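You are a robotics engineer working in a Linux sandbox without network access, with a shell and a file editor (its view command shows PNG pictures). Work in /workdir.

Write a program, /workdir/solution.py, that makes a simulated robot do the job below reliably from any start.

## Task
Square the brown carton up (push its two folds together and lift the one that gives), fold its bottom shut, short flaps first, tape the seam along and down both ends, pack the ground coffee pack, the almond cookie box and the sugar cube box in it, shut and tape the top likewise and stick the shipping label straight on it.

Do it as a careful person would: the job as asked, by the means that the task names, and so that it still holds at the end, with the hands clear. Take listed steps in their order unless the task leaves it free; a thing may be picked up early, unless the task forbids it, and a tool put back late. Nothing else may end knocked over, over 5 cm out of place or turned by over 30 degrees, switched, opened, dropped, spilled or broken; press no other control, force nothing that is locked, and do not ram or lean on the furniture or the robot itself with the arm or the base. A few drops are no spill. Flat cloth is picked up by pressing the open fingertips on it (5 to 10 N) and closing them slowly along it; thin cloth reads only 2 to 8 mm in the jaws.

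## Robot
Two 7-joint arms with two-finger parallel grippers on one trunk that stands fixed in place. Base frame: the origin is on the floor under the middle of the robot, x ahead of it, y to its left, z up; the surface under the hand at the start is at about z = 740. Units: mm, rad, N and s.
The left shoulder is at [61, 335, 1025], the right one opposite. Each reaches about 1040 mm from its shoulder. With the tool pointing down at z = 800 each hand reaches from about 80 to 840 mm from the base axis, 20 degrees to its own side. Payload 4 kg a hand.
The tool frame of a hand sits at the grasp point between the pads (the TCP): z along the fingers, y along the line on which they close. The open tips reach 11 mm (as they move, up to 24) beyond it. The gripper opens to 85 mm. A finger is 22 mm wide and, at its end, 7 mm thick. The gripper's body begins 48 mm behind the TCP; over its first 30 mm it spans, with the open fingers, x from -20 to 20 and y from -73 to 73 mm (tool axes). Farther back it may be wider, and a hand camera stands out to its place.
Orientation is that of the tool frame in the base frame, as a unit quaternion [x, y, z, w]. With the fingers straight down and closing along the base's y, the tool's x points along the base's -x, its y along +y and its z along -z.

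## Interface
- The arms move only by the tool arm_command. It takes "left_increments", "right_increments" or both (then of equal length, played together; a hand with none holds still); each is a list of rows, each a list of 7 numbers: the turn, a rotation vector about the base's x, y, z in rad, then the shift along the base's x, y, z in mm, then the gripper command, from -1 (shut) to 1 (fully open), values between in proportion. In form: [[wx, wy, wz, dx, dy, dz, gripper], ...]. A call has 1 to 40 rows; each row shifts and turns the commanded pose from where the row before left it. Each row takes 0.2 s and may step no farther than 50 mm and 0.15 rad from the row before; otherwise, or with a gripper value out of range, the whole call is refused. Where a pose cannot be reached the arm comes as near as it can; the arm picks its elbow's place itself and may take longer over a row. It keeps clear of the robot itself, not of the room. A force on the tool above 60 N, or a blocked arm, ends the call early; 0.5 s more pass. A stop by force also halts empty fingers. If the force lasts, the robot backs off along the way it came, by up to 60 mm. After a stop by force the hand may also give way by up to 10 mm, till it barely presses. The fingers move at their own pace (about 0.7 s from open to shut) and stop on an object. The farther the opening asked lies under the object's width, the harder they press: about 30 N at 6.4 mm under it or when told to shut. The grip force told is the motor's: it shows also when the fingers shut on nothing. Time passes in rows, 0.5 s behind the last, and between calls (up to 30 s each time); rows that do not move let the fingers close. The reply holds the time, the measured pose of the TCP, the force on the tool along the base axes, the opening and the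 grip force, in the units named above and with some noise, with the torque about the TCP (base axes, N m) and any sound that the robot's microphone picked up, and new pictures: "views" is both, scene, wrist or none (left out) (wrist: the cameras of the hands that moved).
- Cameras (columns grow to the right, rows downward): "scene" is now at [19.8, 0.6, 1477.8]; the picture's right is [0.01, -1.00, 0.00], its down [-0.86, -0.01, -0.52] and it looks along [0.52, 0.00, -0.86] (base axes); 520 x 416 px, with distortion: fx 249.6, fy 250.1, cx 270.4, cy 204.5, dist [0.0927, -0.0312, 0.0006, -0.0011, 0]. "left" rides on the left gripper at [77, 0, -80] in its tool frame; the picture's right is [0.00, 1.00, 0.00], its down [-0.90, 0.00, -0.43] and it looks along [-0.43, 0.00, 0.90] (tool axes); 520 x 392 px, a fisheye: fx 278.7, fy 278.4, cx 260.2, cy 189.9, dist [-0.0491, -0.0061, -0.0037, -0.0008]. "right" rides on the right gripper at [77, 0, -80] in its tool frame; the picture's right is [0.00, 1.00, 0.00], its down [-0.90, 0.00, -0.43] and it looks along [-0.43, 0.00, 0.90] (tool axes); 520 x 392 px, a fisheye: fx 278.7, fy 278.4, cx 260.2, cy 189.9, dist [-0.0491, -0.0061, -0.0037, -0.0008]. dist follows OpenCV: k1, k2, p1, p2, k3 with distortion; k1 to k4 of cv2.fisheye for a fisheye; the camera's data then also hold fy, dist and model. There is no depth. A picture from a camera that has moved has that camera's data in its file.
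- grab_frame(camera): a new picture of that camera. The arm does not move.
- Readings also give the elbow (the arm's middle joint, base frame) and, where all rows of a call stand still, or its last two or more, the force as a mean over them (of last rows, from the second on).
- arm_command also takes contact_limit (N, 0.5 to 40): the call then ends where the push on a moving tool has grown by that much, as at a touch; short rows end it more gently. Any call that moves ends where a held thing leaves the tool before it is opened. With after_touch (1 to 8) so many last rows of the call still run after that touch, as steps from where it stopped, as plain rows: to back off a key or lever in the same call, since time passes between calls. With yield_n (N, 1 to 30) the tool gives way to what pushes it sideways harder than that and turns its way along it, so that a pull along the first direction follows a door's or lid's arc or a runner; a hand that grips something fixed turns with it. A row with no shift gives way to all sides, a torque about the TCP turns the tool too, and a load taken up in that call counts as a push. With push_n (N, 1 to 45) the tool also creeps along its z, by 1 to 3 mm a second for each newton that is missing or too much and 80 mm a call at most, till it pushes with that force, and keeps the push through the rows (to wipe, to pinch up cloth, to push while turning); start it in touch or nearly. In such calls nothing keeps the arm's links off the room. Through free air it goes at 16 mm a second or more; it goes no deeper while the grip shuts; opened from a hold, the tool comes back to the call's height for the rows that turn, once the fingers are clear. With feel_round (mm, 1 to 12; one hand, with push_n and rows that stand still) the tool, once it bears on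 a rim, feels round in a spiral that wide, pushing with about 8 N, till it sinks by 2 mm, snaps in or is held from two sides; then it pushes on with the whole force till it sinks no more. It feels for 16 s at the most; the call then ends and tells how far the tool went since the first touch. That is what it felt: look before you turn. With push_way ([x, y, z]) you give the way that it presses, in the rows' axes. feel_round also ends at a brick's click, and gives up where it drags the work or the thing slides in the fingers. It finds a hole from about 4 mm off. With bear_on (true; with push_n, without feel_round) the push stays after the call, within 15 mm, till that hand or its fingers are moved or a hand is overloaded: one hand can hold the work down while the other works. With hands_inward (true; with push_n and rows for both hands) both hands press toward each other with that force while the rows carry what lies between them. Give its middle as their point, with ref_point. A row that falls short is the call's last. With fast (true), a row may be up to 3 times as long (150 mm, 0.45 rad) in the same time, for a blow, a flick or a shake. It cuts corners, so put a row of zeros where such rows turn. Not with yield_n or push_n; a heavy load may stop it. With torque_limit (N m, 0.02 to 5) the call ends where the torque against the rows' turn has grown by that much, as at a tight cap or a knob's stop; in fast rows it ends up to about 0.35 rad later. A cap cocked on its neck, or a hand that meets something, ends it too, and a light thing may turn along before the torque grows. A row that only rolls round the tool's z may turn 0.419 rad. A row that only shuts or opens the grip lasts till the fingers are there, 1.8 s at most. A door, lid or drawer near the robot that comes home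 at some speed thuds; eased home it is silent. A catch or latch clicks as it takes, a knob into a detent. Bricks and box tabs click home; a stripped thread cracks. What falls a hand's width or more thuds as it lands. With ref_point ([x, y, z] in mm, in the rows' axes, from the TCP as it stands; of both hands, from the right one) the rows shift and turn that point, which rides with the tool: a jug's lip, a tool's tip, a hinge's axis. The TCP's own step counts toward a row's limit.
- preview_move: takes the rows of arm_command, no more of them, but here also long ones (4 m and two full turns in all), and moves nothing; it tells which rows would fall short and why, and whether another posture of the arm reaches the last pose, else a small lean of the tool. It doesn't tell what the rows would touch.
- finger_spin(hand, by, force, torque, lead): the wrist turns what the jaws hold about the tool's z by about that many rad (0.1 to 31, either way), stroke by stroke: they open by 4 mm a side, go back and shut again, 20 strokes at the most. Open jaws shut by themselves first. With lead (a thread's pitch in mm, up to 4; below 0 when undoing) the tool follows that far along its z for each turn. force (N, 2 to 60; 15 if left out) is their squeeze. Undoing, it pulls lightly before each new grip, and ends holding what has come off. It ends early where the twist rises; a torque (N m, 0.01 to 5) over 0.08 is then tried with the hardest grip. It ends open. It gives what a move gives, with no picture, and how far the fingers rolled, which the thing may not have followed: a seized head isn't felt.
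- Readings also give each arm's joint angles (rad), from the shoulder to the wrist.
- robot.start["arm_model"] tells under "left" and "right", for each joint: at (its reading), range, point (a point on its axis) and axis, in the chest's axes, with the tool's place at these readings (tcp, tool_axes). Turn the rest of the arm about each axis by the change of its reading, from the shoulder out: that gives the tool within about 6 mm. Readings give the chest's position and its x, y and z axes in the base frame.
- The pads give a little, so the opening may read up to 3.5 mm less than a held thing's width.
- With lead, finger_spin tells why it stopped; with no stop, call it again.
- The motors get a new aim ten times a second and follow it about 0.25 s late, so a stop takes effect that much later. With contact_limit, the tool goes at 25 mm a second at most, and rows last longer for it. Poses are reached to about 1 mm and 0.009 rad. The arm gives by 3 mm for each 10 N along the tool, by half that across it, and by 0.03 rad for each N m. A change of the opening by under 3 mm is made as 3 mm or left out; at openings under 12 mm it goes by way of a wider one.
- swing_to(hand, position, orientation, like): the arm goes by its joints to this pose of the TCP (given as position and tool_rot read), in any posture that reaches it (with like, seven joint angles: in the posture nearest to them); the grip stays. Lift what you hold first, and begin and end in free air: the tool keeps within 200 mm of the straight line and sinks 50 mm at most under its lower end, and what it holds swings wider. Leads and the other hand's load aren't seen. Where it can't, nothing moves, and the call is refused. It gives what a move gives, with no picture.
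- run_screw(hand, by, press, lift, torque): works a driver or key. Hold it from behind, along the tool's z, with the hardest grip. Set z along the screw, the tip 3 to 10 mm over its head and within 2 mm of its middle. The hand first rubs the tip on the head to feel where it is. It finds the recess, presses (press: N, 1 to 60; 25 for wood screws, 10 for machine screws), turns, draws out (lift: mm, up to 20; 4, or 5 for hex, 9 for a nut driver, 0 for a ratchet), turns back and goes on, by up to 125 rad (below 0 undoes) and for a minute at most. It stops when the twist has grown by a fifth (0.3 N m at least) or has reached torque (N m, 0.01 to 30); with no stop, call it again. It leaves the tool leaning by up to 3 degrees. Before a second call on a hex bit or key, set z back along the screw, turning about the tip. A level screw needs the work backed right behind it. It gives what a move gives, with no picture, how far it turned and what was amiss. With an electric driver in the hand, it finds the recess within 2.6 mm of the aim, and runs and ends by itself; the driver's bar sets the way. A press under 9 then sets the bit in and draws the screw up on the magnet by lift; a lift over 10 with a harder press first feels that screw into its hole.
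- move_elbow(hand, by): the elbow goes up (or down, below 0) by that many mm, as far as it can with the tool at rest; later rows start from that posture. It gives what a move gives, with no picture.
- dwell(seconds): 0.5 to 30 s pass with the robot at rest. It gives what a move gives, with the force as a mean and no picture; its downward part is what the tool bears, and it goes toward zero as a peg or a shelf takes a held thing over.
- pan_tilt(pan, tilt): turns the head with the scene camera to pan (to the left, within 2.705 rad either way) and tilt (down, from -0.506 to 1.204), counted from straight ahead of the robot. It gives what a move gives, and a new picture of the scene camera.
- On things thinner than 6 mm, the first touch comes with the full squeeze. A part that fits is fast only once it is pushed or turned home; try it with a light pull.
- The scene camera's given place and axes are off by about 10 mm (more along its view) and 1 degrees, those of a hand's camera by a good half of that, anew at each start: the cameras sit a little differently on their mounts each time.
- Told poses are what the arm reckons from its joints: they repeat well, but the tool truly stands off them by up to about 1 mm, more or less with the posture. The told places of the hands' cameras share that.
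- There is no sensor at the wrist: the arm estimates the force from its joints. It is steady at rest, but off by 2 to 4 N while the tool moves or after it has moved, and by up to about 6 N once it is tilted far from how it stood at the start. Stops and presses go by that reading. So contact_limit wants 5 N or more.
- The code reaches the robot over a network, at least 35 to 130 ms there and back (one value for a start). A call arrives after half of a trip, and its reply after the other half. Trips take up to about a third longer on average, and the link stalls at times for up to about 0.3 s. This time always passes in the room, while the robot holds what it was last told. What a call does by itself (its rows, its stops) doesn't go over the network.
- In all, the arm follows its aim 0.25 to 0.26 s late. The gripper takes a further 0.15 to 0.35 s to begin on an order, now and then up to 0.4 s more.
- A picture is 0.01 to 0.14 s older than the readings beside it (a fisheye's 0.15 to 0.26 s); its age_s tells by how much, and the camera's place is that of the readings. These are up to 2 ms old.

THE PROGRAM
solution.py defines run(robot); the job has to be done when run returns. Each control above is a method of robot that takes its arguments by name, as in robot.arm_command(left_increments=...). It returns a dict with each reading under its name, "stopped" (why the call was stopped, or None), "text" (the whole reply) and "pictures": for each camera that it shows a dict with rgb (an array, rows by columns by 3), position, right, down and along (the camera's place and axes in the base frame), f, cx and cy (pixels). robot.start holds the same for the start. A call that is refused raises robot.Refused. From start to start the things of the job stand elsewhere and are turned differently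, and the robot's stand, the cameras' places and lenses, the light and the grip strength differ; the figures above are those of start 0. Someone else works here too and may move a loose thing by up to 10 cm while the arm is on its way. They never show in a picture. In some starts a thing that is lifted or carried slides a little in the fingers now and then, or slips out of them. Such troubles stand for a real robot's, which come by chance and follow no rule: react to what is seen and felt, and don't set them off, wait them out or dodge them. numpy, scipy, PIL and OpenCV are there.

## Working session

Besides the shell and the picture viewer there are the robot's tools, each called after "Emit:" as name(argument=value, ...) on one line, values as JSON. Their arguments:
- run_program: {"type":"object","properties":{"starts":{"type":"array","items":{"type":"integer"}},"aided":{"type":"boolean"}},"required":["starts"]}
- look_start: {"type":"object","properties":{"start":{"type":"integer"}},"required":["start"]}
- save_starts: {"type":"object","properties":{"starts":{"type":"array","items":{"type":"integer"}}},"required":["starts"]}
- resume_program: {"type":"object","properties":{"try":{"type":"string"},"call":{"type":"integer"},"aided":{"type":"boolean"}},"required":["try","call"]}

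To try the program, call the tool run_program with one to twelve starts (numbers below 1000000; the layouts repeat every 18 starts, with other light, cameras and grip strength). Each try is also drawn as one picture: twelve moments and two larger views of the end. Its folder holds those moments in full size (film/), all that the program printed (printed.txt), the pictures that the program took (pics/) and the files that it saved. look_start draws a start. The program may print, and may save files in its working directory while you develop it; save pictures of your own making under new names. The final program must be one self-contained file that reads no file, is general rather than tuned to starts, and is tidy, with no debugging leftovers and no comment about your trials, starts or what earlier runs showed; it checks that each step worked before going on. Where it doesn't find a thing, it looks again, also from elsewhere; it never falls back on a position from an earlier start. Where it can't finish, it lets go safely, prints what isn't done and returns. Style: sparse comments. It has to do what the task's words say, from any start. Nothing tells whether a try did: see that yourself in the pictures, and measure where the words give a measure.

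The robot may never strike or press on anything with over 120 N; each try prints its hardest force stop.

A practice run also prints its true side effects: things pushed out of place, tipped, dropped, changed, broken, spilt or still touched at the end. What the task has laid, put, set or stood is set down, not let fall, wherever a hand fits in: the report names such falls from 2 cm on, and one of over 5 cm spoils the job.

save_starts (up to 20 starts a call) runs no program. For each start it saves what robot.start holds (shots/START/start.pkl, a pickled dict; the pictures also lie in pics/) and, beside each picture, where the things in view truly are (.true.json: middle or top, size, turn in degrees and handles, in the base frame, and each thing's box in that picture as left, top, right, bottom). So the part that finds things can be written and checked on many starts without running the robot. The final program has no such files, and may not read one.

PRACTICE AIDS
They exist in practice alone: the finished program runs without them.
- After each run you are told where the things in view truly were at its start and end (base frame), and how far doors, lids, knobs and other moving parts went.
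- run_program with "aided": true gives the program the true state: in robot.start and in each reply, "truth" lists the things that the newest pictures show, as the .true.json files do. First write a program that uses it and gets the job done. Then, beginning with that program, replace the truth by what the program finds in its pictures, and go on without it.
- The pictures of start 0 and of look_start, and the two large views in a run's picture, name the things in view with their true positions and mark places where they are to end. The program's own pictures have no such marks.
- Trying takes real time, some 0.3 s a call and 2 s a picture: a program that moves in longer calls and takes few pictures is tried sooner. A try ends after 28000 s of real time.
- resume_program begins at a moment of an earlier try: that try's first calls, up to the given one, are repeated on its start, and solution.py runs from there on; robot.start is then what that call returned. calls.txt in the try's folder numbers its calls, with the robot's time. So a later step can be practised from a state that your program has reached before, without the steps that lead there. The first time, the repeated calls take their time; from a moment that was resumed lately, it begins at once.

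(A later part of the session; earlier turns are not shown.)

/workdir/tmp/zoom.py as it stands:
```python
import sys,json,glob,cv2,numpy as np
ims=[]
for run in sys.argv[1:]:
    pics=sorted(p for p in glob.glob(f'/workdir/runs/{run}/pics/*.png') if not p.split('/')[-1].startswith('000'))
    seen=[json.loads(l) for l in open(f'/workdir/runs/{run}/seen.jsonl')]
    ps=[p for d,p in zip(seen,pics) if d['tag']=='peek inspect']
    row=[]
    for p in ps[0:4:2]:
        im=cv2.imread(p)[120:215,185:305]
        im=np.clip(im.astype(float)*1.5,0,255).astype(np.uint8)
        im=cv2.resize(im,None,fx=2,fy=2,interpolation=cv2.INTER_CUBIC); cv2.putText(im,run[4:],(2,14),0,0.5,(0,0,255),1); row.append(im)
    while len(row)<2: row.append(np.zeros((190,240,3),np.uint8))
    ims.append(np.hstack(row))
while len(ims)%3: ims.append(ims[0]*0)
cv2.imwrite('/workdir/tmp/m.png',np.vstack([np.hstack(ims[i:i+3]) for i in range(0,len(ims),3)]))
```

```bash
cd /workdir; sed -n 1,330p src/70_job.py
```

```text
class Job:
    def __init__(self, robot):
        self.bot = Bot(robot)
        self.eyes = Eyes(self.bot)
        self.places, self.box, self.depth = {}, None, None
        self.gun, self.gun_home, self.loaded = None, None, ()

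    def others(self, *names):
        return {k: v for k, v in self.places.items() if k not in names}

    def park(self, *hands):
        spots = {h: vec(450, -60 + 440 * SIDE[h], 1060) for h in hands}
        paths = {h: [(p, FORWARD, 85)] for h, p in spots.items() if norm(p - self.bot.p[h]) > 10}
        if paths:
            self.bot.travel(paths)

    def guesses(self, name):
        """Yields where to look for a thing: where it was, where the head sees it, then all over the table."""
        if name in self.places:
            yield self.places.pop(name)
        self.park(*HANDS)
        for place in self.eyes.search(name):
            yield place
            self.park(*HANDS)
        yield from (Place(x, y, 0) for y in (150, -50, -250, -450) for x in (440, 620, 800))

    def peer(self, name):
        """Measures a thing with a hand's camera from close by, and searches for it if need be."""
        height = 965 if name in (*GOODS, "label") else SAFE + 20
        for guess in self.guesses(name):
            for _ in range(2):
                point = middle(name, guess) + Z * 40
                h = "left" if point[1] > -170 else "right"
                self.park(OTHER[h])
                self.bot.travel({h: [peering_pose(h, point, height)]}, settle=1, strict=False)
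                place = self.eyes.find(name, guess, [h])
                if not place:
                    break
                if norm(place.c - guess.c) < 65:
                    self.places[name] = place
                    return
                guess = place
        raise Trouble("the %s isn't to be found" % name)

    def refind(self, name, cams):
        """Looks at a thing once more; tells whether it still lies where it did."""
        before = self.places.get(name)
        now = before and self.eyes.find(name, before, cams)
        if not now:
            self.peer(name)
            return False
        self.places[name] = now
        return norm(now.c - before.c) < 14 and abs(wrap(now.yaw - before.yaw)) < 6

    def survey(self):
        """Finds all things from the head, then has the hands' cameras look closer."""
        self.park(*HANDS)
        self.places = self.eyes.survey()
        for name in (*GOODS, "label", "tape gun", "flat carton"):
            self.peer(name)
        leaflet = self.eyes.align(self.places) or next(self.eyes.search("leaflet"), None)
        if leaflet:
            self.places["leaflet"] = leaflet
        dbg_found(self.bot, "leaflet", leaflet, 0)
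        self.depth = ground(self.places)

    def clear(self):
        """Sets aside those of the goods that lie where the carton has to stand or that it would put out of reach."""
        bot = self.bot
        spot = working_place(bot.arm, self.others("flat carton", *GOODS), self.depth, RIM_UP)
        for k, (name, size) in enumerate(GOODS.items()):
            place, room = self.places[name], Room({**self.others("flat carton", *list(GOODS)[:k + 1]), "open carton": spot})
            free = Room({"open carton": spot}).gap(place.put(footprint(size))) > 40
            if free and (grasping(bot.arm, room, place, size) or dragging(bot.arm, room, self.depth, place, size)):
                continue
            for _ in range(3):
                try:
                    h = self.pick(name)
                    goal = spare_place(bot.arm, h, Room({**self.others(name), "open carton": spot}), self.depth, self.eyes.cloth, size)
                    dbg("   aside", name, h, goal.c, goal.yaw)
                    self.put_down(h, name, grasp_pose(goal, size), 130)
                    self.places[name] = goal
                    self.refind(name, [h])
                    break
                except Slipped:
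                    self.withdraw()
                    self.peer(name)

    def slide(self, goal):
        """Drags the flat carton under the fingertips of both hands."""
        bot, flat = self.bot, self.places["flat carton"]
        turn = wrap(-90 - flat.toward(goal, 0.5).yaw)

        def way(h, z):
            return [press_pose(h, slide_place(self.places["flat carton"], goal, k), turn, z) for k in np.linspace(0, 1, 6)]
        bot.travel({h: way(h, 110)[:1] + way(h, 6) for h in HANDS}, 880, settle=1)
        if not self.refind("flat carton", HANDS):
            return
        bot.both(lambda h: way(h, 25)[:1], step=30)
        bot.both(lambda h: way(h, 5.5)[:1], step=6, settle=1)
        bot.both(lambda h: way(h, 5.5), step=18, turn=0.08, settle=1)
        bot.both(lambda h: way(h, 110)[-1:], settle=1)
        self.places["flat carton"] = goal
        self.refind("flat carton", HANDS)

    def take_folds(self, high):
        """Brings the fingertips against both folds, higher than their creases by high, and gives the carton's place as they feel it."""
        bot = self.bot
        for _ in range(6):
            flat = self.places["flat carton"]
            goal = squaring_place(bot.arm, self.places)
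            if goal is not flat:
                self.slide(goal)
                continue

            def folds(h, z=0, gap=8):
                flat = self.places["flat carton"]
                return shifted(lifter_pose(flat, 0, 200 + gap) if h == "left" else blocker_pose(flat, 17, gap + 1), Z * (z + high[h]))
            ways = opening_paths(flat)
            bot.travel({h: [folds(h, 85), folds(h), *ways[h][::4], ways[h][-1]] for h in HANDS}, 870, settle=1)
            if not self.refind("flat carton", HANDS):
                continue
            bot.both(lambda h: [folds(h, 62)])
            down = not bot.both(lambda h: [folds(h)], step=8, touch=12) and all(bot.p[h][2] < folds(h)[0][2] + 3 for h in HANDS)
            if down and bot.both(lambda h: [folds(h, 0, -9)], step=4, touch=8):
                flat = self.places["flat carton"]
                return flat.moved(np.mean([(bot.p[h] - folds(h, 0, 0)[0]) @ flat.e1 for h in HANDS]), 0)
            bot.both(lambda h: [shifted(bot.pose(h), Z * 90)])
        raise Trouble("the flat carton can't be taken by its folds")

    def open_folds(self):
        """Pushes the folds together and lifts the left one. If it doesn't give, they are taken anew at other heights."""
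        bot = self.bot
        for high in ((0, 0), (-1.2, 1), (0.8, -1.2), (-1.2, -1.2), (0.8, 1)):
            high = dict(zip(HANDS, high))
            flat = self.take_folds(high)
            ways = {h: [shifted(pose, Z * high[h]) for pose in way] for h, way in opening_paths(flat).items()}
            bot.both(lambda h: ways[h][:11], step=25, settle=1)
            dbg("   give %.1f" % bot.give())
            dbg_peek(bot, "half")
            if -3 < bot.give() < 20:
                bot.both(lambda h: opening_paths(flat)[h][11:], step=25, settle=1, strict=False)
                return flat
            bot.both(lambda h: ways[h][10::-1], step=25)
            bot.both(lambda h: [shifted(ways[h][0], Z * z - flat.e1 * SIDE[h] * 16) for z in (0, 90)], step=25)
        raise Trouble("the flat carton doesn't give")

    def open_tube(self):
        """Opens the carton into a tube and bends that past upright so that it stays open."""
        bot, flat = self.bot, self.open_folds()
        dbg_peek(bot, "open")
        bot.go("right", bending_pose(flat, 105, 35), bending_pose(flat, 105, 10), step=40)
        bot.go("right", *(bending_pose(flat, a) for a in (105, 109, 114)), step=8)
        dbg_peek(bot, "taken")
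        bot.play({"left": [shifted(bot.pose("left"), Z * 30 - flat.e1 * 60)], "right": [bending_pose(flat, a) for a in (120, 125, 129)]}, step=20, settle=1)
        dbg_peek(bot, "bent")
        bot.wait(12)
        bot.go("right", *(bending_pose(flat, a) for a in range(125, 99, -5)), bending_pose(flat, 94, 8), bending_pose(flat, 92, 45), step=14)
        dbg_peek(bot, "free")
        return flat.moved(170 - SHOVE, 0, 90)

    def square(self):
        for _ in range(3):
            self.box = self.open_tube()
            self.overlook(208)
            if self.shows("right", tube_looks, least=0.75):
                del self.places["flat carton"]
                return
            self.peer("flat carton")
        raise Trouble("the carton doesn't stay squared up")

    def overlook(self, top):
        """Brings the right hand's camera over the carton; the left hand waits beside it."""
        p = self.bot.p["left"]
        aside = vec(430, max(p[1], self.box.c[1] + 270), max(p[2], 1000))
        self.bot.travel({"right": [overlook_pose(self.box, top)], "left": [(aside, FORWARD, 85)]}, 1000, settle=1)

    def shows(self, cam, looks, *free, least=0.45):
        """Tells whether the carton looks like that, at once or from another place, and keeps where it was seen."""
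        box = self.eyes.carton(cam, self.box, looks, *free, least=least)
        if not box and cam == "right":
            self.bot.shift(cam, Z * 60 - self.box.e1 * 50, settle=1, strict=False)
        box = box or self.eyes.carton(cam if cam == "right" else "scene", self.box, looks, *free, least=least)
        self.box = box or self.box
        return bool(box)

    def see(self, cam, state, looks, *free):
        if not self.shows(cam, looks, *free):
            raise Trouble("the carton isn't " + state)

    def see_open(self, rim, splay):
        self.overlook(rim + 70)
        self.see("right", "standing open", *open_shape(rim, 0, splay))

    def taped(self, top):
        self.overlook(top)
        return self.shows("right", lambda: shut_looks(top, True)) and self.eyes.taped(self.box, top)

    def carry(self, path, down):
        """Takes the carton between both hands along path(hand, gap) and sets it down at down(hand, lift, gap)."""
        bot = self.bot
        bot.travel({h: [shifted(path(h, 45)[0], Z * 60), *path(h, -6)[::3], down(h, 0, -6), down(h, 60, 45)] for h in HANDS})
        bot.both(lambda h: path(h, 45)[:1] + path(h, 22)[:1], settle=3)
        free = dict(bot.force)
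        for gap in (-6, -10, -14):
            bot.both(lambda h: path(h, gap)[:1], step=6, settle=3)
            squeeze = np.mean([(bot.force[h] - free[h]) @ self.box.e2 * SIDE[h] for h in HANDS])
            dbg("   squeeze %.1f at %d" % (squeeze, gap))
            if squeeze > 6:
                break
        else:
            raise Trouble("the hands don't hold the carton")
        ways, self.loaded = {h: path(h, gap) + [down(h, 12, gap)] for h in HANDS}, HANDS
        for k in range(0, len(ways["left"]), 5):
            bot.both(lambda h: ways[h][k:k + 5], step=22, turn=0.1, settle=1)
            dbg("   give %.1f" % bot.give())
            if MOCK and not dbg("   mock"): continue
            if bot.give() < 3 and not bot.last["stopped"]:
                raise Slipped("the carton slipped from between the hands")
        dbg_peek(bot, "over")
        bot.both(lambda h: [down(h, -2, gap)], step=4, settle=1)
        self.loaded = ()
        dbg_peek(bot, "set")
        bot.both(lambda h: [shifted(bot.pose(h), down(h, 0, 8)[0] - down(h, 0, gap)[0])], step=8)
        bot.both(lambda h: [down(h, 25, 30), down(h, 130, 60)], step=35)

    def stand(self):
        """Squares the tube between the hands and stands it bottom up."""
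        tube, spot = self.box, working_place(self.bot.arm, self.places, self.depth, RIM_DOWN)
        self.carry(lambda h, gap: standing_path(h, tube, spot, gap), lambda h, lift, gap: clamp_pose(h, spot, 121 + lift, 180, gap, *STAND_HOLD))
        self.box = spot
        self.see_open(RIM_DOWN, 0)

    def flip(self):
        box, spot = self.box, working_place(self.bot.arm, self.places, self.depth, RIM_UP)
        self.carry(lambda h, gap: flipping_path(h, box, spot, gap), lambda h, lift, gap: clamp_pose(h, spot, 55 + lift, 0, gap, *FLIP_HOLD))
        self.box = spot
        self.see_open(RIM_UP, 0)

    def turn(self, spot):
        """Moves the upright carton to another place."""
        box = self.box
        self.carry(lambda h, gap: [clamp_pose(h, box.toward(spot, k), 55 + lift, 0, gap, *FLIP_HOLD) for k, lift in ((0, 0), (0, 12), (0.5, 12))],
                   lambda h, lift, gap: clamp_pose(h, spot, 55 + lift, 0, gap, *FLIP_HOLD))
        self.box = spot
        if not self.taped(RIM_UP + 4):
            raise Trouble("the carton isn't standing shut")

    def spread(self, rim, angle):
        """Bends the long flaps outward: their creases give, and there is room for a hand."""
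        bot, flaps = self.bot, spread_flaps(self.box, rim)
        bot.travel({h: [shifted(f.pose(0, 8), Z * 60 - f.out * 50), f.pose(0, 8), f.pose(angle)] for h, f in flaps.items()}, TABLE + rim + 144)
        bot.both(lambda h: [shifted(flaps[h].pose(0, 8), Z * 50), flaps[h].pose(0, 8)], step=20)
        bot.both(lambda h: [flaps[h].pose(a) for a in np.linspace(0, angle, 6)], step=14, settle=angle // 14)
        dbg_peek(bot, "spread")
        bot.both(lambda h: [flaps[h].pose(0.7 * angle), flaps[h].pose(0.4 * angle), shifted(flaps[h].pose(0.35 * angle), Z * 80)], step=25)
        self.see_open(rim, 0.45 * angle)

    def fold_short(self, rim, splay):
        """Folds both short flaps at once, then holds them down with the open right hand."""
        bot, box = self.bot, self.box
        short, long = short_flaps(box, rim), long_flaps(box, rim)
        ways = {h: [shifted(f.pose(0, 22), Z * 50), f.pose(0, 22), f.pose(120), *long[h].approach(splay), long[h].pose(90)] for h, f in short.items()}
        bot.travel(ways, TABLE + rim + 120)
        bot.both(lambda h: [short[h].pose(0, 22)], step=25)
        bot.both(lambda h: [short[h].pose(a) for a in range(0, 121, 15)], step=14, settle=12)
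        dbg_peek(bot, "short")
        off = {h: [f.pose(70), shifted(f.pose(60), Z * 75)] for h, f in short.items()}
        bot.play({"left": off["left"] + long["left"].approach(splay)[:1], "right": off["right"] + [holding_pose(box, rim, 135)]}, step=40, settle=1)
        self.see("right", "standing with its short flaps folded", *open_shape(rim, -60, splay * 2 / 3))
        bot.play({"left": long_flaps(self.box, rim)["left"].approach(splay), "right": [holding_pose(self.box, rim, 70)]}, step=40)
        bot.go("right", holding_pose(self.box, rim, 0), step=14, settle=1)
        dbg_peek(bot, "pressed")

    def shut(self, rim, splay):
        """Folds the short flaps, then the long ones, which stand out by up to splay; the left hand stays on the seam."""
        self.fold_short(rim, splay)
        bot, box = self.bot, self.box
        long = long_flaps(box, rim)

        def fold(h):
            return [long[h].pose(a) for a in range(-splay, 91, 15)] + [long[h].pose(90, -3 - 5 * (h == "left"))]
        bot.go("left", *fold("left"), step=16, settle=1)
        dbg_peek(bot, "long 1")
        bot.go("right", holding_pose(box, rim, 115), *long["right"].approach(splay))
        bot.go("right", *fold("right"), step=16, settle=6)
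        dbg_peek(bot, "long 2")
        off = {h: [f.pose(60), shifted(f.pose(45), Z * 40)] for h, f in long.items()}
        bot.play(off)
        self.hold_seam(rim)

    def hold_seam(self, rim):
        """Presses both long flaps, which have sprung back a little, shut with the left hand, which stays there."""
        self.overlook(rim + 45)
        self.see("right", "standing with its flaps folded", *open_shape(rim, -88, -53))
        bot, box = self.bot, self.box
        onto, span = span_approach(box, rim), span_pose(box, rim)
        bot.travel({"right": [(box.at(0, -230, rim + 150), FORWARD, 60)]})
        bot.travel({"left": [*onto, span, side_pose(box, rim)]}, 1000)
        bot.go("left", onto[1], settle=2)
        free = bot.force["left"][2]
        bot.go("left", shifted(span, Z * 20), shifted(span, -Z * 15), step=12, settle=3)
        bot.shift("left", Z * np.clip((bot.force["left"][2] - free - 24) / 2, -8, 5), settle=3)
        dbg_peek(bot, "span %.1f" % (bot.force["left"][2] - free))
        if not 10 < bot.force["left"][2] - free < 40:
            raise Trouble("the flaps don't shut")
        self.see("left", "shut", lambda: shut_looks(rim + 4, False))

    def fetch_gun(self):
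        bot = self.bot

        def grip(z):
            gun = self.places["tape gun"]
            return gun.at(*GUN_GRIP[:2], 29 + GUN_GRIP[2] + z), gun.R @ FORWARD, 55
        for _ in range(5):
            bot.travel({"right": [grip(110), grip(0), grip(250)]}, 960, settle=1)
            if not self.refind("tape gun", ["right"]):
                continue
            bot.go("right", grip(50))
            if not bot.go("right", grip(0), step=8, touch=15) and 16 < bot.jaws("right", 0, 6) < 28:
                self.gun_home = self.gun_home or self.places["tape gun"]
                bot.go("right", (*grip(150)[:2], 0), step=35, settle=2)
                if bot.width["right"] > 10:
                    self.gun = self.eyes.gun()
                    if self.gun:
                        return
                    bot.go("right", (*grip(0)[:2], 0), step=10, settle=1)
            bot.jaws("right", 55)
```

```bash
cd /workdir; python3 tmp/zoom.py $(ls runs | grep 053_); cp -r src tmp/src_053; python3 mk.py final; python3 -m pyflakes solution.py 2>&1 | head; grep -n "MOCK\|RESUME\|UNTIL\|PEEK\|INSPECT\|KNOWN\|open(" solution.py | head
```

```text
1849 lines
python3.13: No module named pyflakes
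1403:    def see_open(self, rim, splay):
1439:        self.see_open(RIM_DOWN, 0)
1445:        self.see_open(RIM_UP, 0)
1463:        self.see_open(rim, 0.45 * angle)
1733:        self.see_open(RIM_UP, SPLAY * 2 / 3)
```

View /workdir/tmp/m.png

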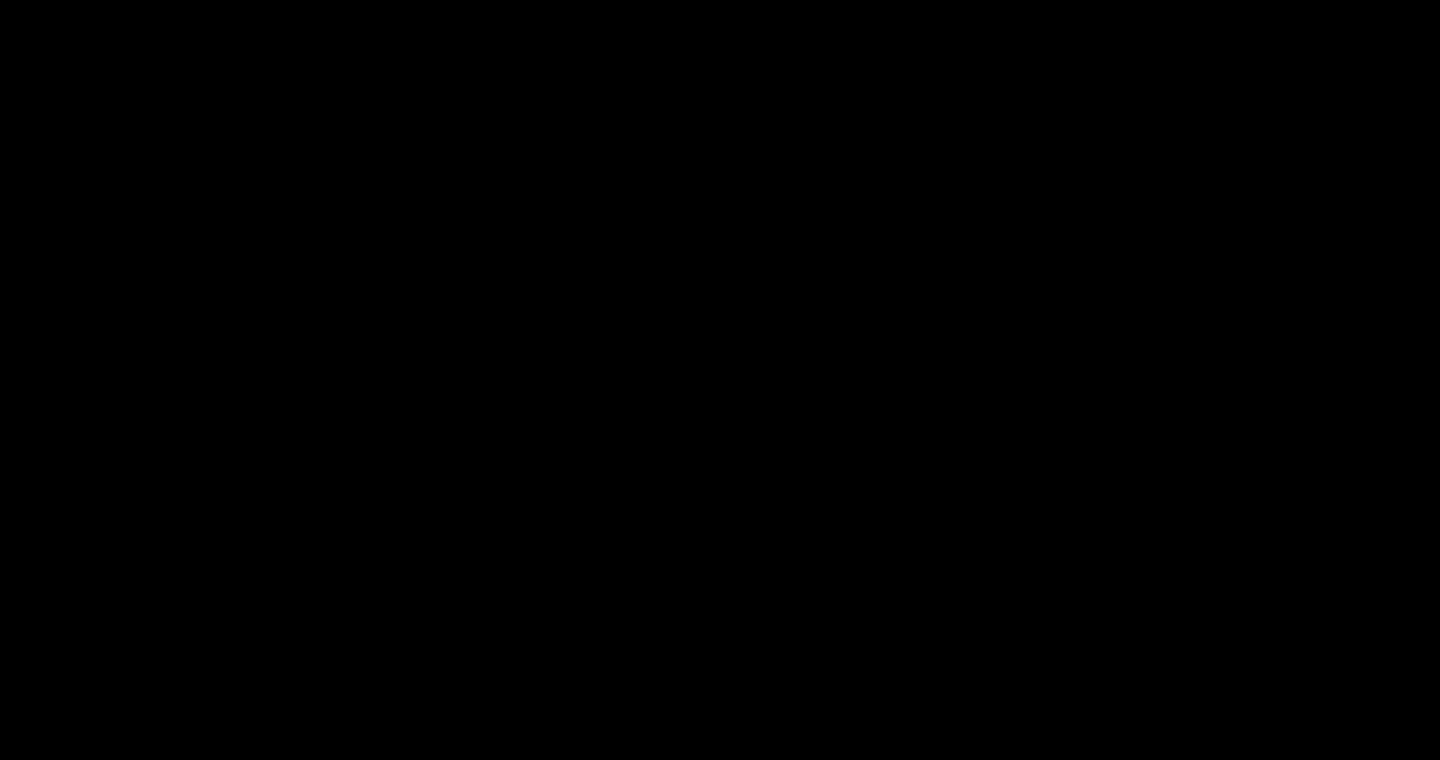

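```bash
cd /workdir; sed -n 1,400p solution.py
```

```text
"""Sets up a flat carton, tapes its bottom, packs three goods, tapes its top and labels it. Units: mm, degrees, N."""
import contextlib
import copy
import itertools
import math
import re

import cv2
import numpy as np
from scipy.optimize import least_squares, minimize
from scipy.spatial import ConvexHull
from scipy.spatial.transform import Rotation as Rot

X, Y, Z = np.eye(3)
HANDS = ("left", "right")
SIDE, OTHER = {"left": 1, "right": -1}, {"left": "right", "right": "left"}
SHOULDER = {h: np.array([61.0, 335 * s, 1025]) for h, s in SIDE.items()}
TABLE, SAFE, STRETCH = 740.0, 1030.0, 732.0


class Trouble(Exception):
    """A step didn't work."""


class Slipped(Trouble):
    """The held thing left the hand."""


class Short(Trouble):
    """The arm fell short of a pose."""


def vec(*a):
    return np.array(a, float)


def norm(v):
    return float(np.linalg.norm(v))


def unit(v):
    return np.asarray(v, float) / norm(v)


def cosd(a):
    return math.cos(math.radians(a))


def sind(a):
    return math.sin(math.radians(a))


def wrap(a, period=360):
    return (a + period / 2) % period - period / 2


def rot(axis, deg):
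    return Rot.from_rotvec(unit(axis) * math.radians(deg)).as_matrix()


def turn_between(a, b):
    return Rot.from_matrix(b @ a.T).as_rotvec()


class Place:
    """A pose on the table."""

    def __init__(self, x, y, yaw):
        c, s = cosd(yaw), sind(yaw)
        self.yaw, self.c, self.R = wrap(yaw), vec(x, y, TABLE), np.array([[c, -s, 0], [s, c, 0], [0, 0, 1]])
        self.e1, self.e2 = self.R[:, 0], self.R[:, 1]

    def at(self, a, b, z=0):
        return self.c + self.R @ (a, b, z)

    def put(self, points):
        return self.c + np.asarray(points, float) @ self.R.T

    def local(self, points):
        return (np.asarray(points, float) - self.c) @ self.R

    def moved(self, a, b, turn=0):
        return Place(*self.at(a, b)[:2], self.yaw + turn)

    def toward(self, other, k):
        return Place(*(self.c + (other.c - self.c) * k)[:2], self.yaw + wrap(other.yaw - self.yaw) * k)


def tool(z, x):
    """Tool axes with the fingers along z and the camera's side towards x."""
    z = unit(z)
    x = unit(np.asarray(x, float) - z * np.dot(x, z))
    return np.column_stack([x, np.cross(z, x), z])


def tip(opening):
    """How far the fingertips reach beyond the TCP."""
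    return math.sqrt(57.5**2 - (opening / 2 - 5.5)**2) - 33


def tips_at(R, point, opening, edge=0):
    """The pose (place, axes, opening) that has the fingertips' middle, or their edge along the tool's x, at point."""
    return np.asarray(point, float) - R @ (edge, 0, tip(opening)), R, opening


def touching(R, point, n, opening):
    """The pose in which the fingertips, pushing along n, just touch the plane through point."""
    return tips_at(R, point - n * (11 * abs(R[:, 0] @ n) + (opening / 2 + 7) * abs(R[:, 1] @ n)), opening)


def within_reach(h, point, R):
    """The axes R of a hand that points down, leaned towards its shoulder as far as it must to reach point."""
    way = (point - SHOULDER[h]) * (1, 1, 0)
    most = math.sqrt(680**2 - (point[2] - 755)**2)
    return rot(np.cross(way, Z), np.clip((norm(way) - most) / 4.5, 0, 40)) @ R


def reaching(h, pose):
    return pose[0], within_reach(h, pose[0], pose[1]), pose[2]


def shifted(pose, d):
    return (pose[0] + d, *pose[1:])


def wrist(h, pose):
    """The wrist's place, seen from the shoulder."""
    return pose[0] - pose[1][:, 2] * 310 - SHOULDER[h]


def first_within(h, poses, least, most):
    """The first of the poses that has the wrist that far from the shoulder, else the last."""
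    return next((pose for pose in poses if least < norm(wrist(h, pose)) < most), poses[-1])


def raised(h, pose, z):
    """The pose lifted to that height, and drawn towards the shoulder if the arm is too short for it."""
    if pose[0][2] >= z:
        return pose
    pose = shifted(pose, Z * (z - pose[0][2]))
    way, up = wrist(h, pose) * (1, 1, 0), wrist(h, pose)[2]
    return shifted(pose, -unit(way) * max(0, norm(way) - math.sqrt(720**2 - up**2)))


FORWARD = tool(-Z, X)


class Arm:
    """Kinematics of one arm, in the base frame."""

    def __init__(self, start, hand):
        m = start["arm_model"][hand]
        axes, chest = np.array(start["chest axes"], float).T, vec(*start["chest position"])
        self.side = SIDE[hand]
        self.at, self.range = vec(*m["at"]), np.array(m["range"])
        self.point = np.array(m["point"]) @ axes.T + chest
        self.axis = np.array([unit(axes @ a) for a in m["axis"]])
        self.tcp = axes @ m["tcp"] + chest
        self.R = Rot.from_matrix(axes @ np.array(m["tool_axes"]).T).as_matrix()
        self.K = np.array([np.cross(np.eye(3), a) for a in self.axis])
        self.KK = self.K @ self.K

    def forward(self, q):
        d = (q - self.at)[:, None, None]
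        turns = np.eye(3) + np.sin(d) * self.K + (1 - np.cos(d)) * self.KK
        R, t, points, axes = np.eye(3), np.zeros(3), np.zeros((7, 3)), np.zeros((7, 3))
        for i in range(7):
            points[i], axes[i] = R @ self.point[i] + t, R @ self.axis[i]
            R = R @ turns[i]
            t = points[i] - R @ self.point[i]
        return R @ self.tcp + t, R @ self.R, points, axes

    def inverse(self, p, R, q, rounds=40, fixed=None):
        q = np.array(q, float)
        for _ in range(rounds):
            tcp, Rq, points, axes = self.forward(q)
            e = np.concatenate([(p - tcp) / 300, cv2.Rodrigues(R @ Rq.T)[0][:, 0]])
            if e @ e < 2e-5:
                return q, True
            arm = (tcp - points) / 300
            J = np.hstack([axes[:, [1, 2, 0]] * arm[:, [2, 0, 1]] - axes[:, [2, 0, 1]] * arm[:, [1, 2, 0]], axes]).T
            if fixed is not None:
                J[:, fixed] = 0
            dq = J.T @ np.linalg.solve(J @ J.T + 1e-3 * np.eye(6), e)
            q = np.clip(q + dq * min(1, 0.4 / max(np.abs(dq).max(), 1e-9)), self.range[:, 0], self.range[:, 1])
        return q, False

    def ease(self, q):
        """How far a posture is from the joints' ends, a straight wrist or shoulder, the table and the other arm."""
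        tcp, _, (*_, elbow, _, _, _), _ = self.forward(q)
        room = np.minimum(q - self.range[:, 0], self.range[:, 1] - q) * [1, 1, 1, 3, 1, 2, 1]
        return min(room.min(), 0.25 + 0.6 * abs(q[5]), 0.04 + 0.55 * max(q[1], 0), (elbow[2] - 900) / 250,
                   (self.side * elbow[1] - min(110, self.side * tcp[1] + 140)) / 200)

    def follow(self, q, poses, floor=-1.0):
        """The least ease along a path that starts in posture q."""
        p, R = self.forward(q)[:2]
        worst = 9.0
        for p1, R1, *_ in poses:
            a = turn_between(R, R1)
            n = int(max(norm(p1 - p) / 90, norm(a) / 0.3)) + 1
            for k in range(1, n + 1):
                q, ok = self.inverse(p + (p1 - p) * k / n, cv2.Rodrigues(a * k / n)[0] @ R, q, 8)
                worst = min(worst, self.ease(q)) if ok else -1.0
                if worst <= floor:
                    return worst
            p, R = p1, R1
        return worst

    def postures(self, p, R):
        """Postures that reach a pose, for several places of the elbow and both ways of the wrist."""
        for q3 in (-0.6, -0.3, -0.9, 0.0, -1.2, 0.3, -1.5):
            for q5, q7 in ((0, 0), (0, 2), (0, -2), (-1.8, 0), (1.8, 0), (-1.8, 2), (-1.8, -2)):
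                q, ok = self.inverse(p, R, [-0.1, 0.7, q3, 1.7, q5, 1.1, q7], 25, fixed=2)
                if ok:
                    other = q * [1, 1, 1, 1, 1, -1, 1]
                    other[[4, 6]] -= math.pi * np.sign(q[[4, 6]])
                    yield from (q, other)
                    break

    def best(self, poses, near=None):
        """The ease and the first posture of the easiest way along a path, with a usual wrist and a posture like near preferred."""
        top, choice = -1.0, None
        for q in self.postures(*poses[0][:2]):
            share = (0.3 if q[5] < 0 else 1) * (1 if near is None else 1 - 0.06 * np.abs(q - near).max())
            ease = min(self.follow(q, poses, top / share if top > 0 else top), 0.5)
            score = ease * share if ease > 0 else ease
            if score > top:
                top, choice = score, q
        return top, choice


def roll_of(h, R):
    """How a hand is rolled: 0 with its camera ahead, 90 with it outward, -180 with it towards the robot."""
    axis = np.cross(R[:, 2], -Z)
    x = R[:, 0] if norm(axis) < 1e-6 else rot(axis, math.degrees(math.atan2(norm(axis), -R[2, 2]))) @ R[:, 0]
    return wrap(SIDE[h] * math.degrees(math.atan2(x[1], x[0])) + 40) - 40


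def rolled(h, roll):
    return rot(Z, SIDE[h] * roll) @ FORWARD


class Bot:
    """Moves the hands along paths of poses (place, axes, opening) and keeps the last readings."""

    def __init__(self, robot):
        self.robot = robot
        self.arm = {h: Arm(robot.start, h) for h in HANDS}
        self.p, self.R, self.q, self.force, self.width, self.aim = {}, {}, {}, {}, {}, {}
        self.heard = ""
        self.read(robot.start)
        self.grip = dict(self.width)

    def read(self, reply, loaded=()):
        """The hands in loaded keep their commanded pose, which a load may bend them away from."""
        self.last = reply
        self.heard += str(reply.get("heard", ""))
        for h in HANDS:
            self.p[h], self.R[h] = vec(*reply[h + "_position"]), Rot.from_quat(reply[h + "_tool_rot"]).as_matrix()
            self.q[h], self.width[h] = vec(*reply[h + "_joint angles"]), reply[h + "_grip_width"]
            self.force[h] = vec(*reply.get(h + "_mean force", reply[h + "_wrist_force"]))
            if h not in loaded:
                self.aim[h] = (self.p[h], self.R[h])

    def pose(self, h):
        return (*self.aim[h], self.grip[h])

    def give(self):
        """How far the thing between the hands holds them apart, beyond what was commanded."""
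        return norm(self.p["left"] - self.p["right"]) - norm(self.aim["left"][0] - self.aim["right"][0])

    def rows(self, paths, step, turn):
        """The pose of each row, the hands passing their paths' poses at the same time."""
        out = {h: [self.pose(h)] for h in paths}
        for k in range(max(map(len, paths.values()))):
            legs = {}
            for h, path in paths.items():
                (p, R, _), (p1, R1, opening) = out[h][-1], path[min(k, len(path) - 1)]
                legs[h] = (p, R, p1 - p, turn_between(R, R1), opening)
            n = math.ceil(max(max(norm(d) / step, norm(a) / turn, 0.5) for _, _, d, a, _ in legs.values()))
            for h, (p, R, d, a, opening) in legs.items():
                out[h] += [(p + d * i / n, cv2.Rodrigues(a * i / n)[0] @ R, opening) for i in range(1, n + 1)]
        return {h: v[1:] for h, v in out.items()}

    def play(self, paths, step=49.0, turn=0.149, settle=0, touch=None, carrying=False, strict=True):
        """Plays the paths together. With touch (N), tells whether they ended early on a touch."""
        todo = {h: v + v[-1:] * settle for h, v in self.rows(paths, step, turn).items()}
        while any(todo.values()):
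            args = {"contact_limit": touch} if touch else {}
            for h, v in todo.items():
                args[h + "_increments"] = [[*map(float, turn_between(a[1], b[1])), *map(float, b[0] - a[0]), float(np.clip(b[2] / 42.5 - 1, -1, 1))]
                                           for a, b in zip([self.aim[h]] + v, v[:40])]
            reply = self.robot.arm_command(**args)
            stop, short = reply["stopped"] or "", "out of reach" in reply["text"]
            row = re.search(r"row (\d+)", stop)
            n = min(int(row[1]) if row else 40, len(v))
            for h, v in todo.items():
                self.aim[h], self.grip[h] = v[n - 1][:2], v[n - 1][2]
            self.read(reply, () if stop else [h for h in HANDS if not (short and h in todo)])
            if "left the tool" in stop:
                if carrying is True or carrying and carrying + " hand" in stop:
                    raise Slipped("the held thing slipped out")
            elif "changed by" in stop:
                return True
            elif stop:
                raise Trouble("a hand ran into something")
            elif short and strict and any(norm(self.p[h] - v[n - 1][0]) > 12 or norm(turn_between(self.R[h], v[n - 1][1])) > 0.12 for h, v in todo.items()):
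                raise Short("a pose is out of reach")
            todo = self.rows({h: v[n - 1:] for h, v in todo.items()}, 49.9, 0.1499) if stop or short and n < len(v) else {h: v[n:] for h, v in todo.items()}
        return False

    def go(self, h, *poses, **how):
        return self.play({h: poses}, **how)

    def both(self, path, **how):
        return self.play({h: path(h) for h in HANDS}, **how)

    def shift(self, h, d, **how):
        return self.go(h, shifted(self.pose(h), d), **how)

    def jaws(self, h, opening, settle=4):
        self.go(h, (*self.aim[h], opening), settle=settle)
        return self.width[h]

    def route(self, h, path, height, wide):
        """A way through the free air to a path, nearer to the shoulder or farther from it if need be, and the ease of both."""
        up, over = raised(h, self.pose(h), height), raised(h, path[0], height)
        a, b = roll_of(h, up[1]), roll_of(h, over[1])
        half = cv2.Rodrigues(turn_between(up[1], over[1]) / 2)[0] @ up[1] if abs(a - b) < 100 else rolled(h, (a + b) / 2)
        mid = (up[0] + over[0]) / 2 + Y * SIDE[h] * wide * (abs(a - b) > 60)
        ways = []
        for pull in (0, 80, -80, 160, -160):
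            way = [up, (mid + unit((SHOULDER[h] - mid) * (1, 1, 0)) * pull, half, over[2]), over]
            ways.append((self.arm[h].follow(self.q[h], way + list(path)), way))
            if ways[-1][0] >= 0.15:
                break
        return max(ways, key=lambda w: w[0])

    def swing(self, h, pose, q):
        """Goes to a pose by the joints, by way of a place near the shoulder if the straight way is refused; tells whether it got there."""
        def to(p, R, like):
            try:
                self.read(self.robot.swing_to(hand=h, position=p.tolist(), orientation=Rot.from_matrix(R).as_quat().tolist(), like=like.tolist()), [OTHER[h]])
                return True
            except self.robot.Refused:
                return False
        there = self.arm[h].inverse(*pose[:2], q, 80)[0]
        if to(*pose[:2], there):
            return True
        near = vec(430, SIDE[h] * max(330, SIDE[h] * self.p[OTHER[h]][1] + 280), SAFE + 70)
        ways = [(np.abs(way - there).max(), R, way) for R in (FORWARD, rolled(h, -60)) for way in self.arm[h].postures(near, R)]
        return to(near, *min(ways, key=lambda w: w[0])[1:]) and to(*pose[:2], there)

    def travel(self, paths, height=SAFE, again=False, **how):
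        """Brings each hand through the free air to the first pose of its path, in a posture that suits the whole path."""
        routes, swings, high = {}, {}, max(SAFE, height) + 60
        for h, path in paths.items():
            now, routes[h] = self.route(h, path, height, 60 * (len(paths) > 1))
            now *= 0.3 if self.q[h][5] < 0 < now and not how.get("carrying") else 1
            if now < (0.06 if how.get("carrying") else 0.15) or again:
                up, _, over = routes[h]
                ease, q = self.arm[h].best([over, *path], self.q[h])
                if ease > (-1 if again else now + 0.03):
                    if again or self.arm[h].follow(self.q[h], routes[h]) < 0.05 or q[5] * self.q[h][5] < 0:
                        routes[h], over = [raised(h, up, high)], raised(h, over, high)
                    swings[h] = (over, q)
        try:
            if swings:
                self.play({h: routes[h][:1] for h in paths}, **{**how, "strict": False})
                for h in sorted(paths, key=lambda h: -norm(paths[h][0][0] - self.p[OTHER[h]])):
                    if routes[h][1:]:
                        self.go(h, *routes[h][1:], **how)
                    if h in swings and not self.swing(h, *swings[h]):
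                        self.go(h, *self.route(h, paths[h], height, 0)[1], **how)
            self.play({h: ([] if swings else routes[h]) + [paths[h][0]] for h in paths}, **how)
        except Short:
            if again:
                raise
            self.travel(paths, height, True, **how)
        self.aim.update({h: (self.p[h], self.R[h]) for h in paths})

    def wait(self, seconds):
        self.read(self.robot.dwell(seconds=seconds), HANDS)


def block(a0, a1, b0, b1, z0, z1):
    return vec(*itertools.product((a0, a1), (b0, b1), (z0, z1)))


def drum(a, b, r, z0, z1, n=16):
    return vec(*[(a + r * cosd(t), b + r * sind(t), z) for t in np.arange(n) * 360 / n for z in (z0, z1)])


GOODS = {"ground coffee pack": (115, 58, 40), "almond cookie box": (110, 52, 38), "sugar cube box": (85, 55, 30)}
BULK = {
    "flat carton": [block(-100, 241, -121, 121, 0, 10)],
    "tape gun": [drum(33, 10, 56, 0, 58, 8), block(60, 154, -63, -15, 0, 58), block(-153, -20, -29, -5, 0, 50)],
    "label": [block(-25, 86, -60, 60, 0, 77), block(-51, 0, -30, 30, 70, 77)],
    "leaflet": [np.vstack([block(0, 193, -210, 210, 0, 25), block(180, 193, -210, 210, 0, 265)])],
```

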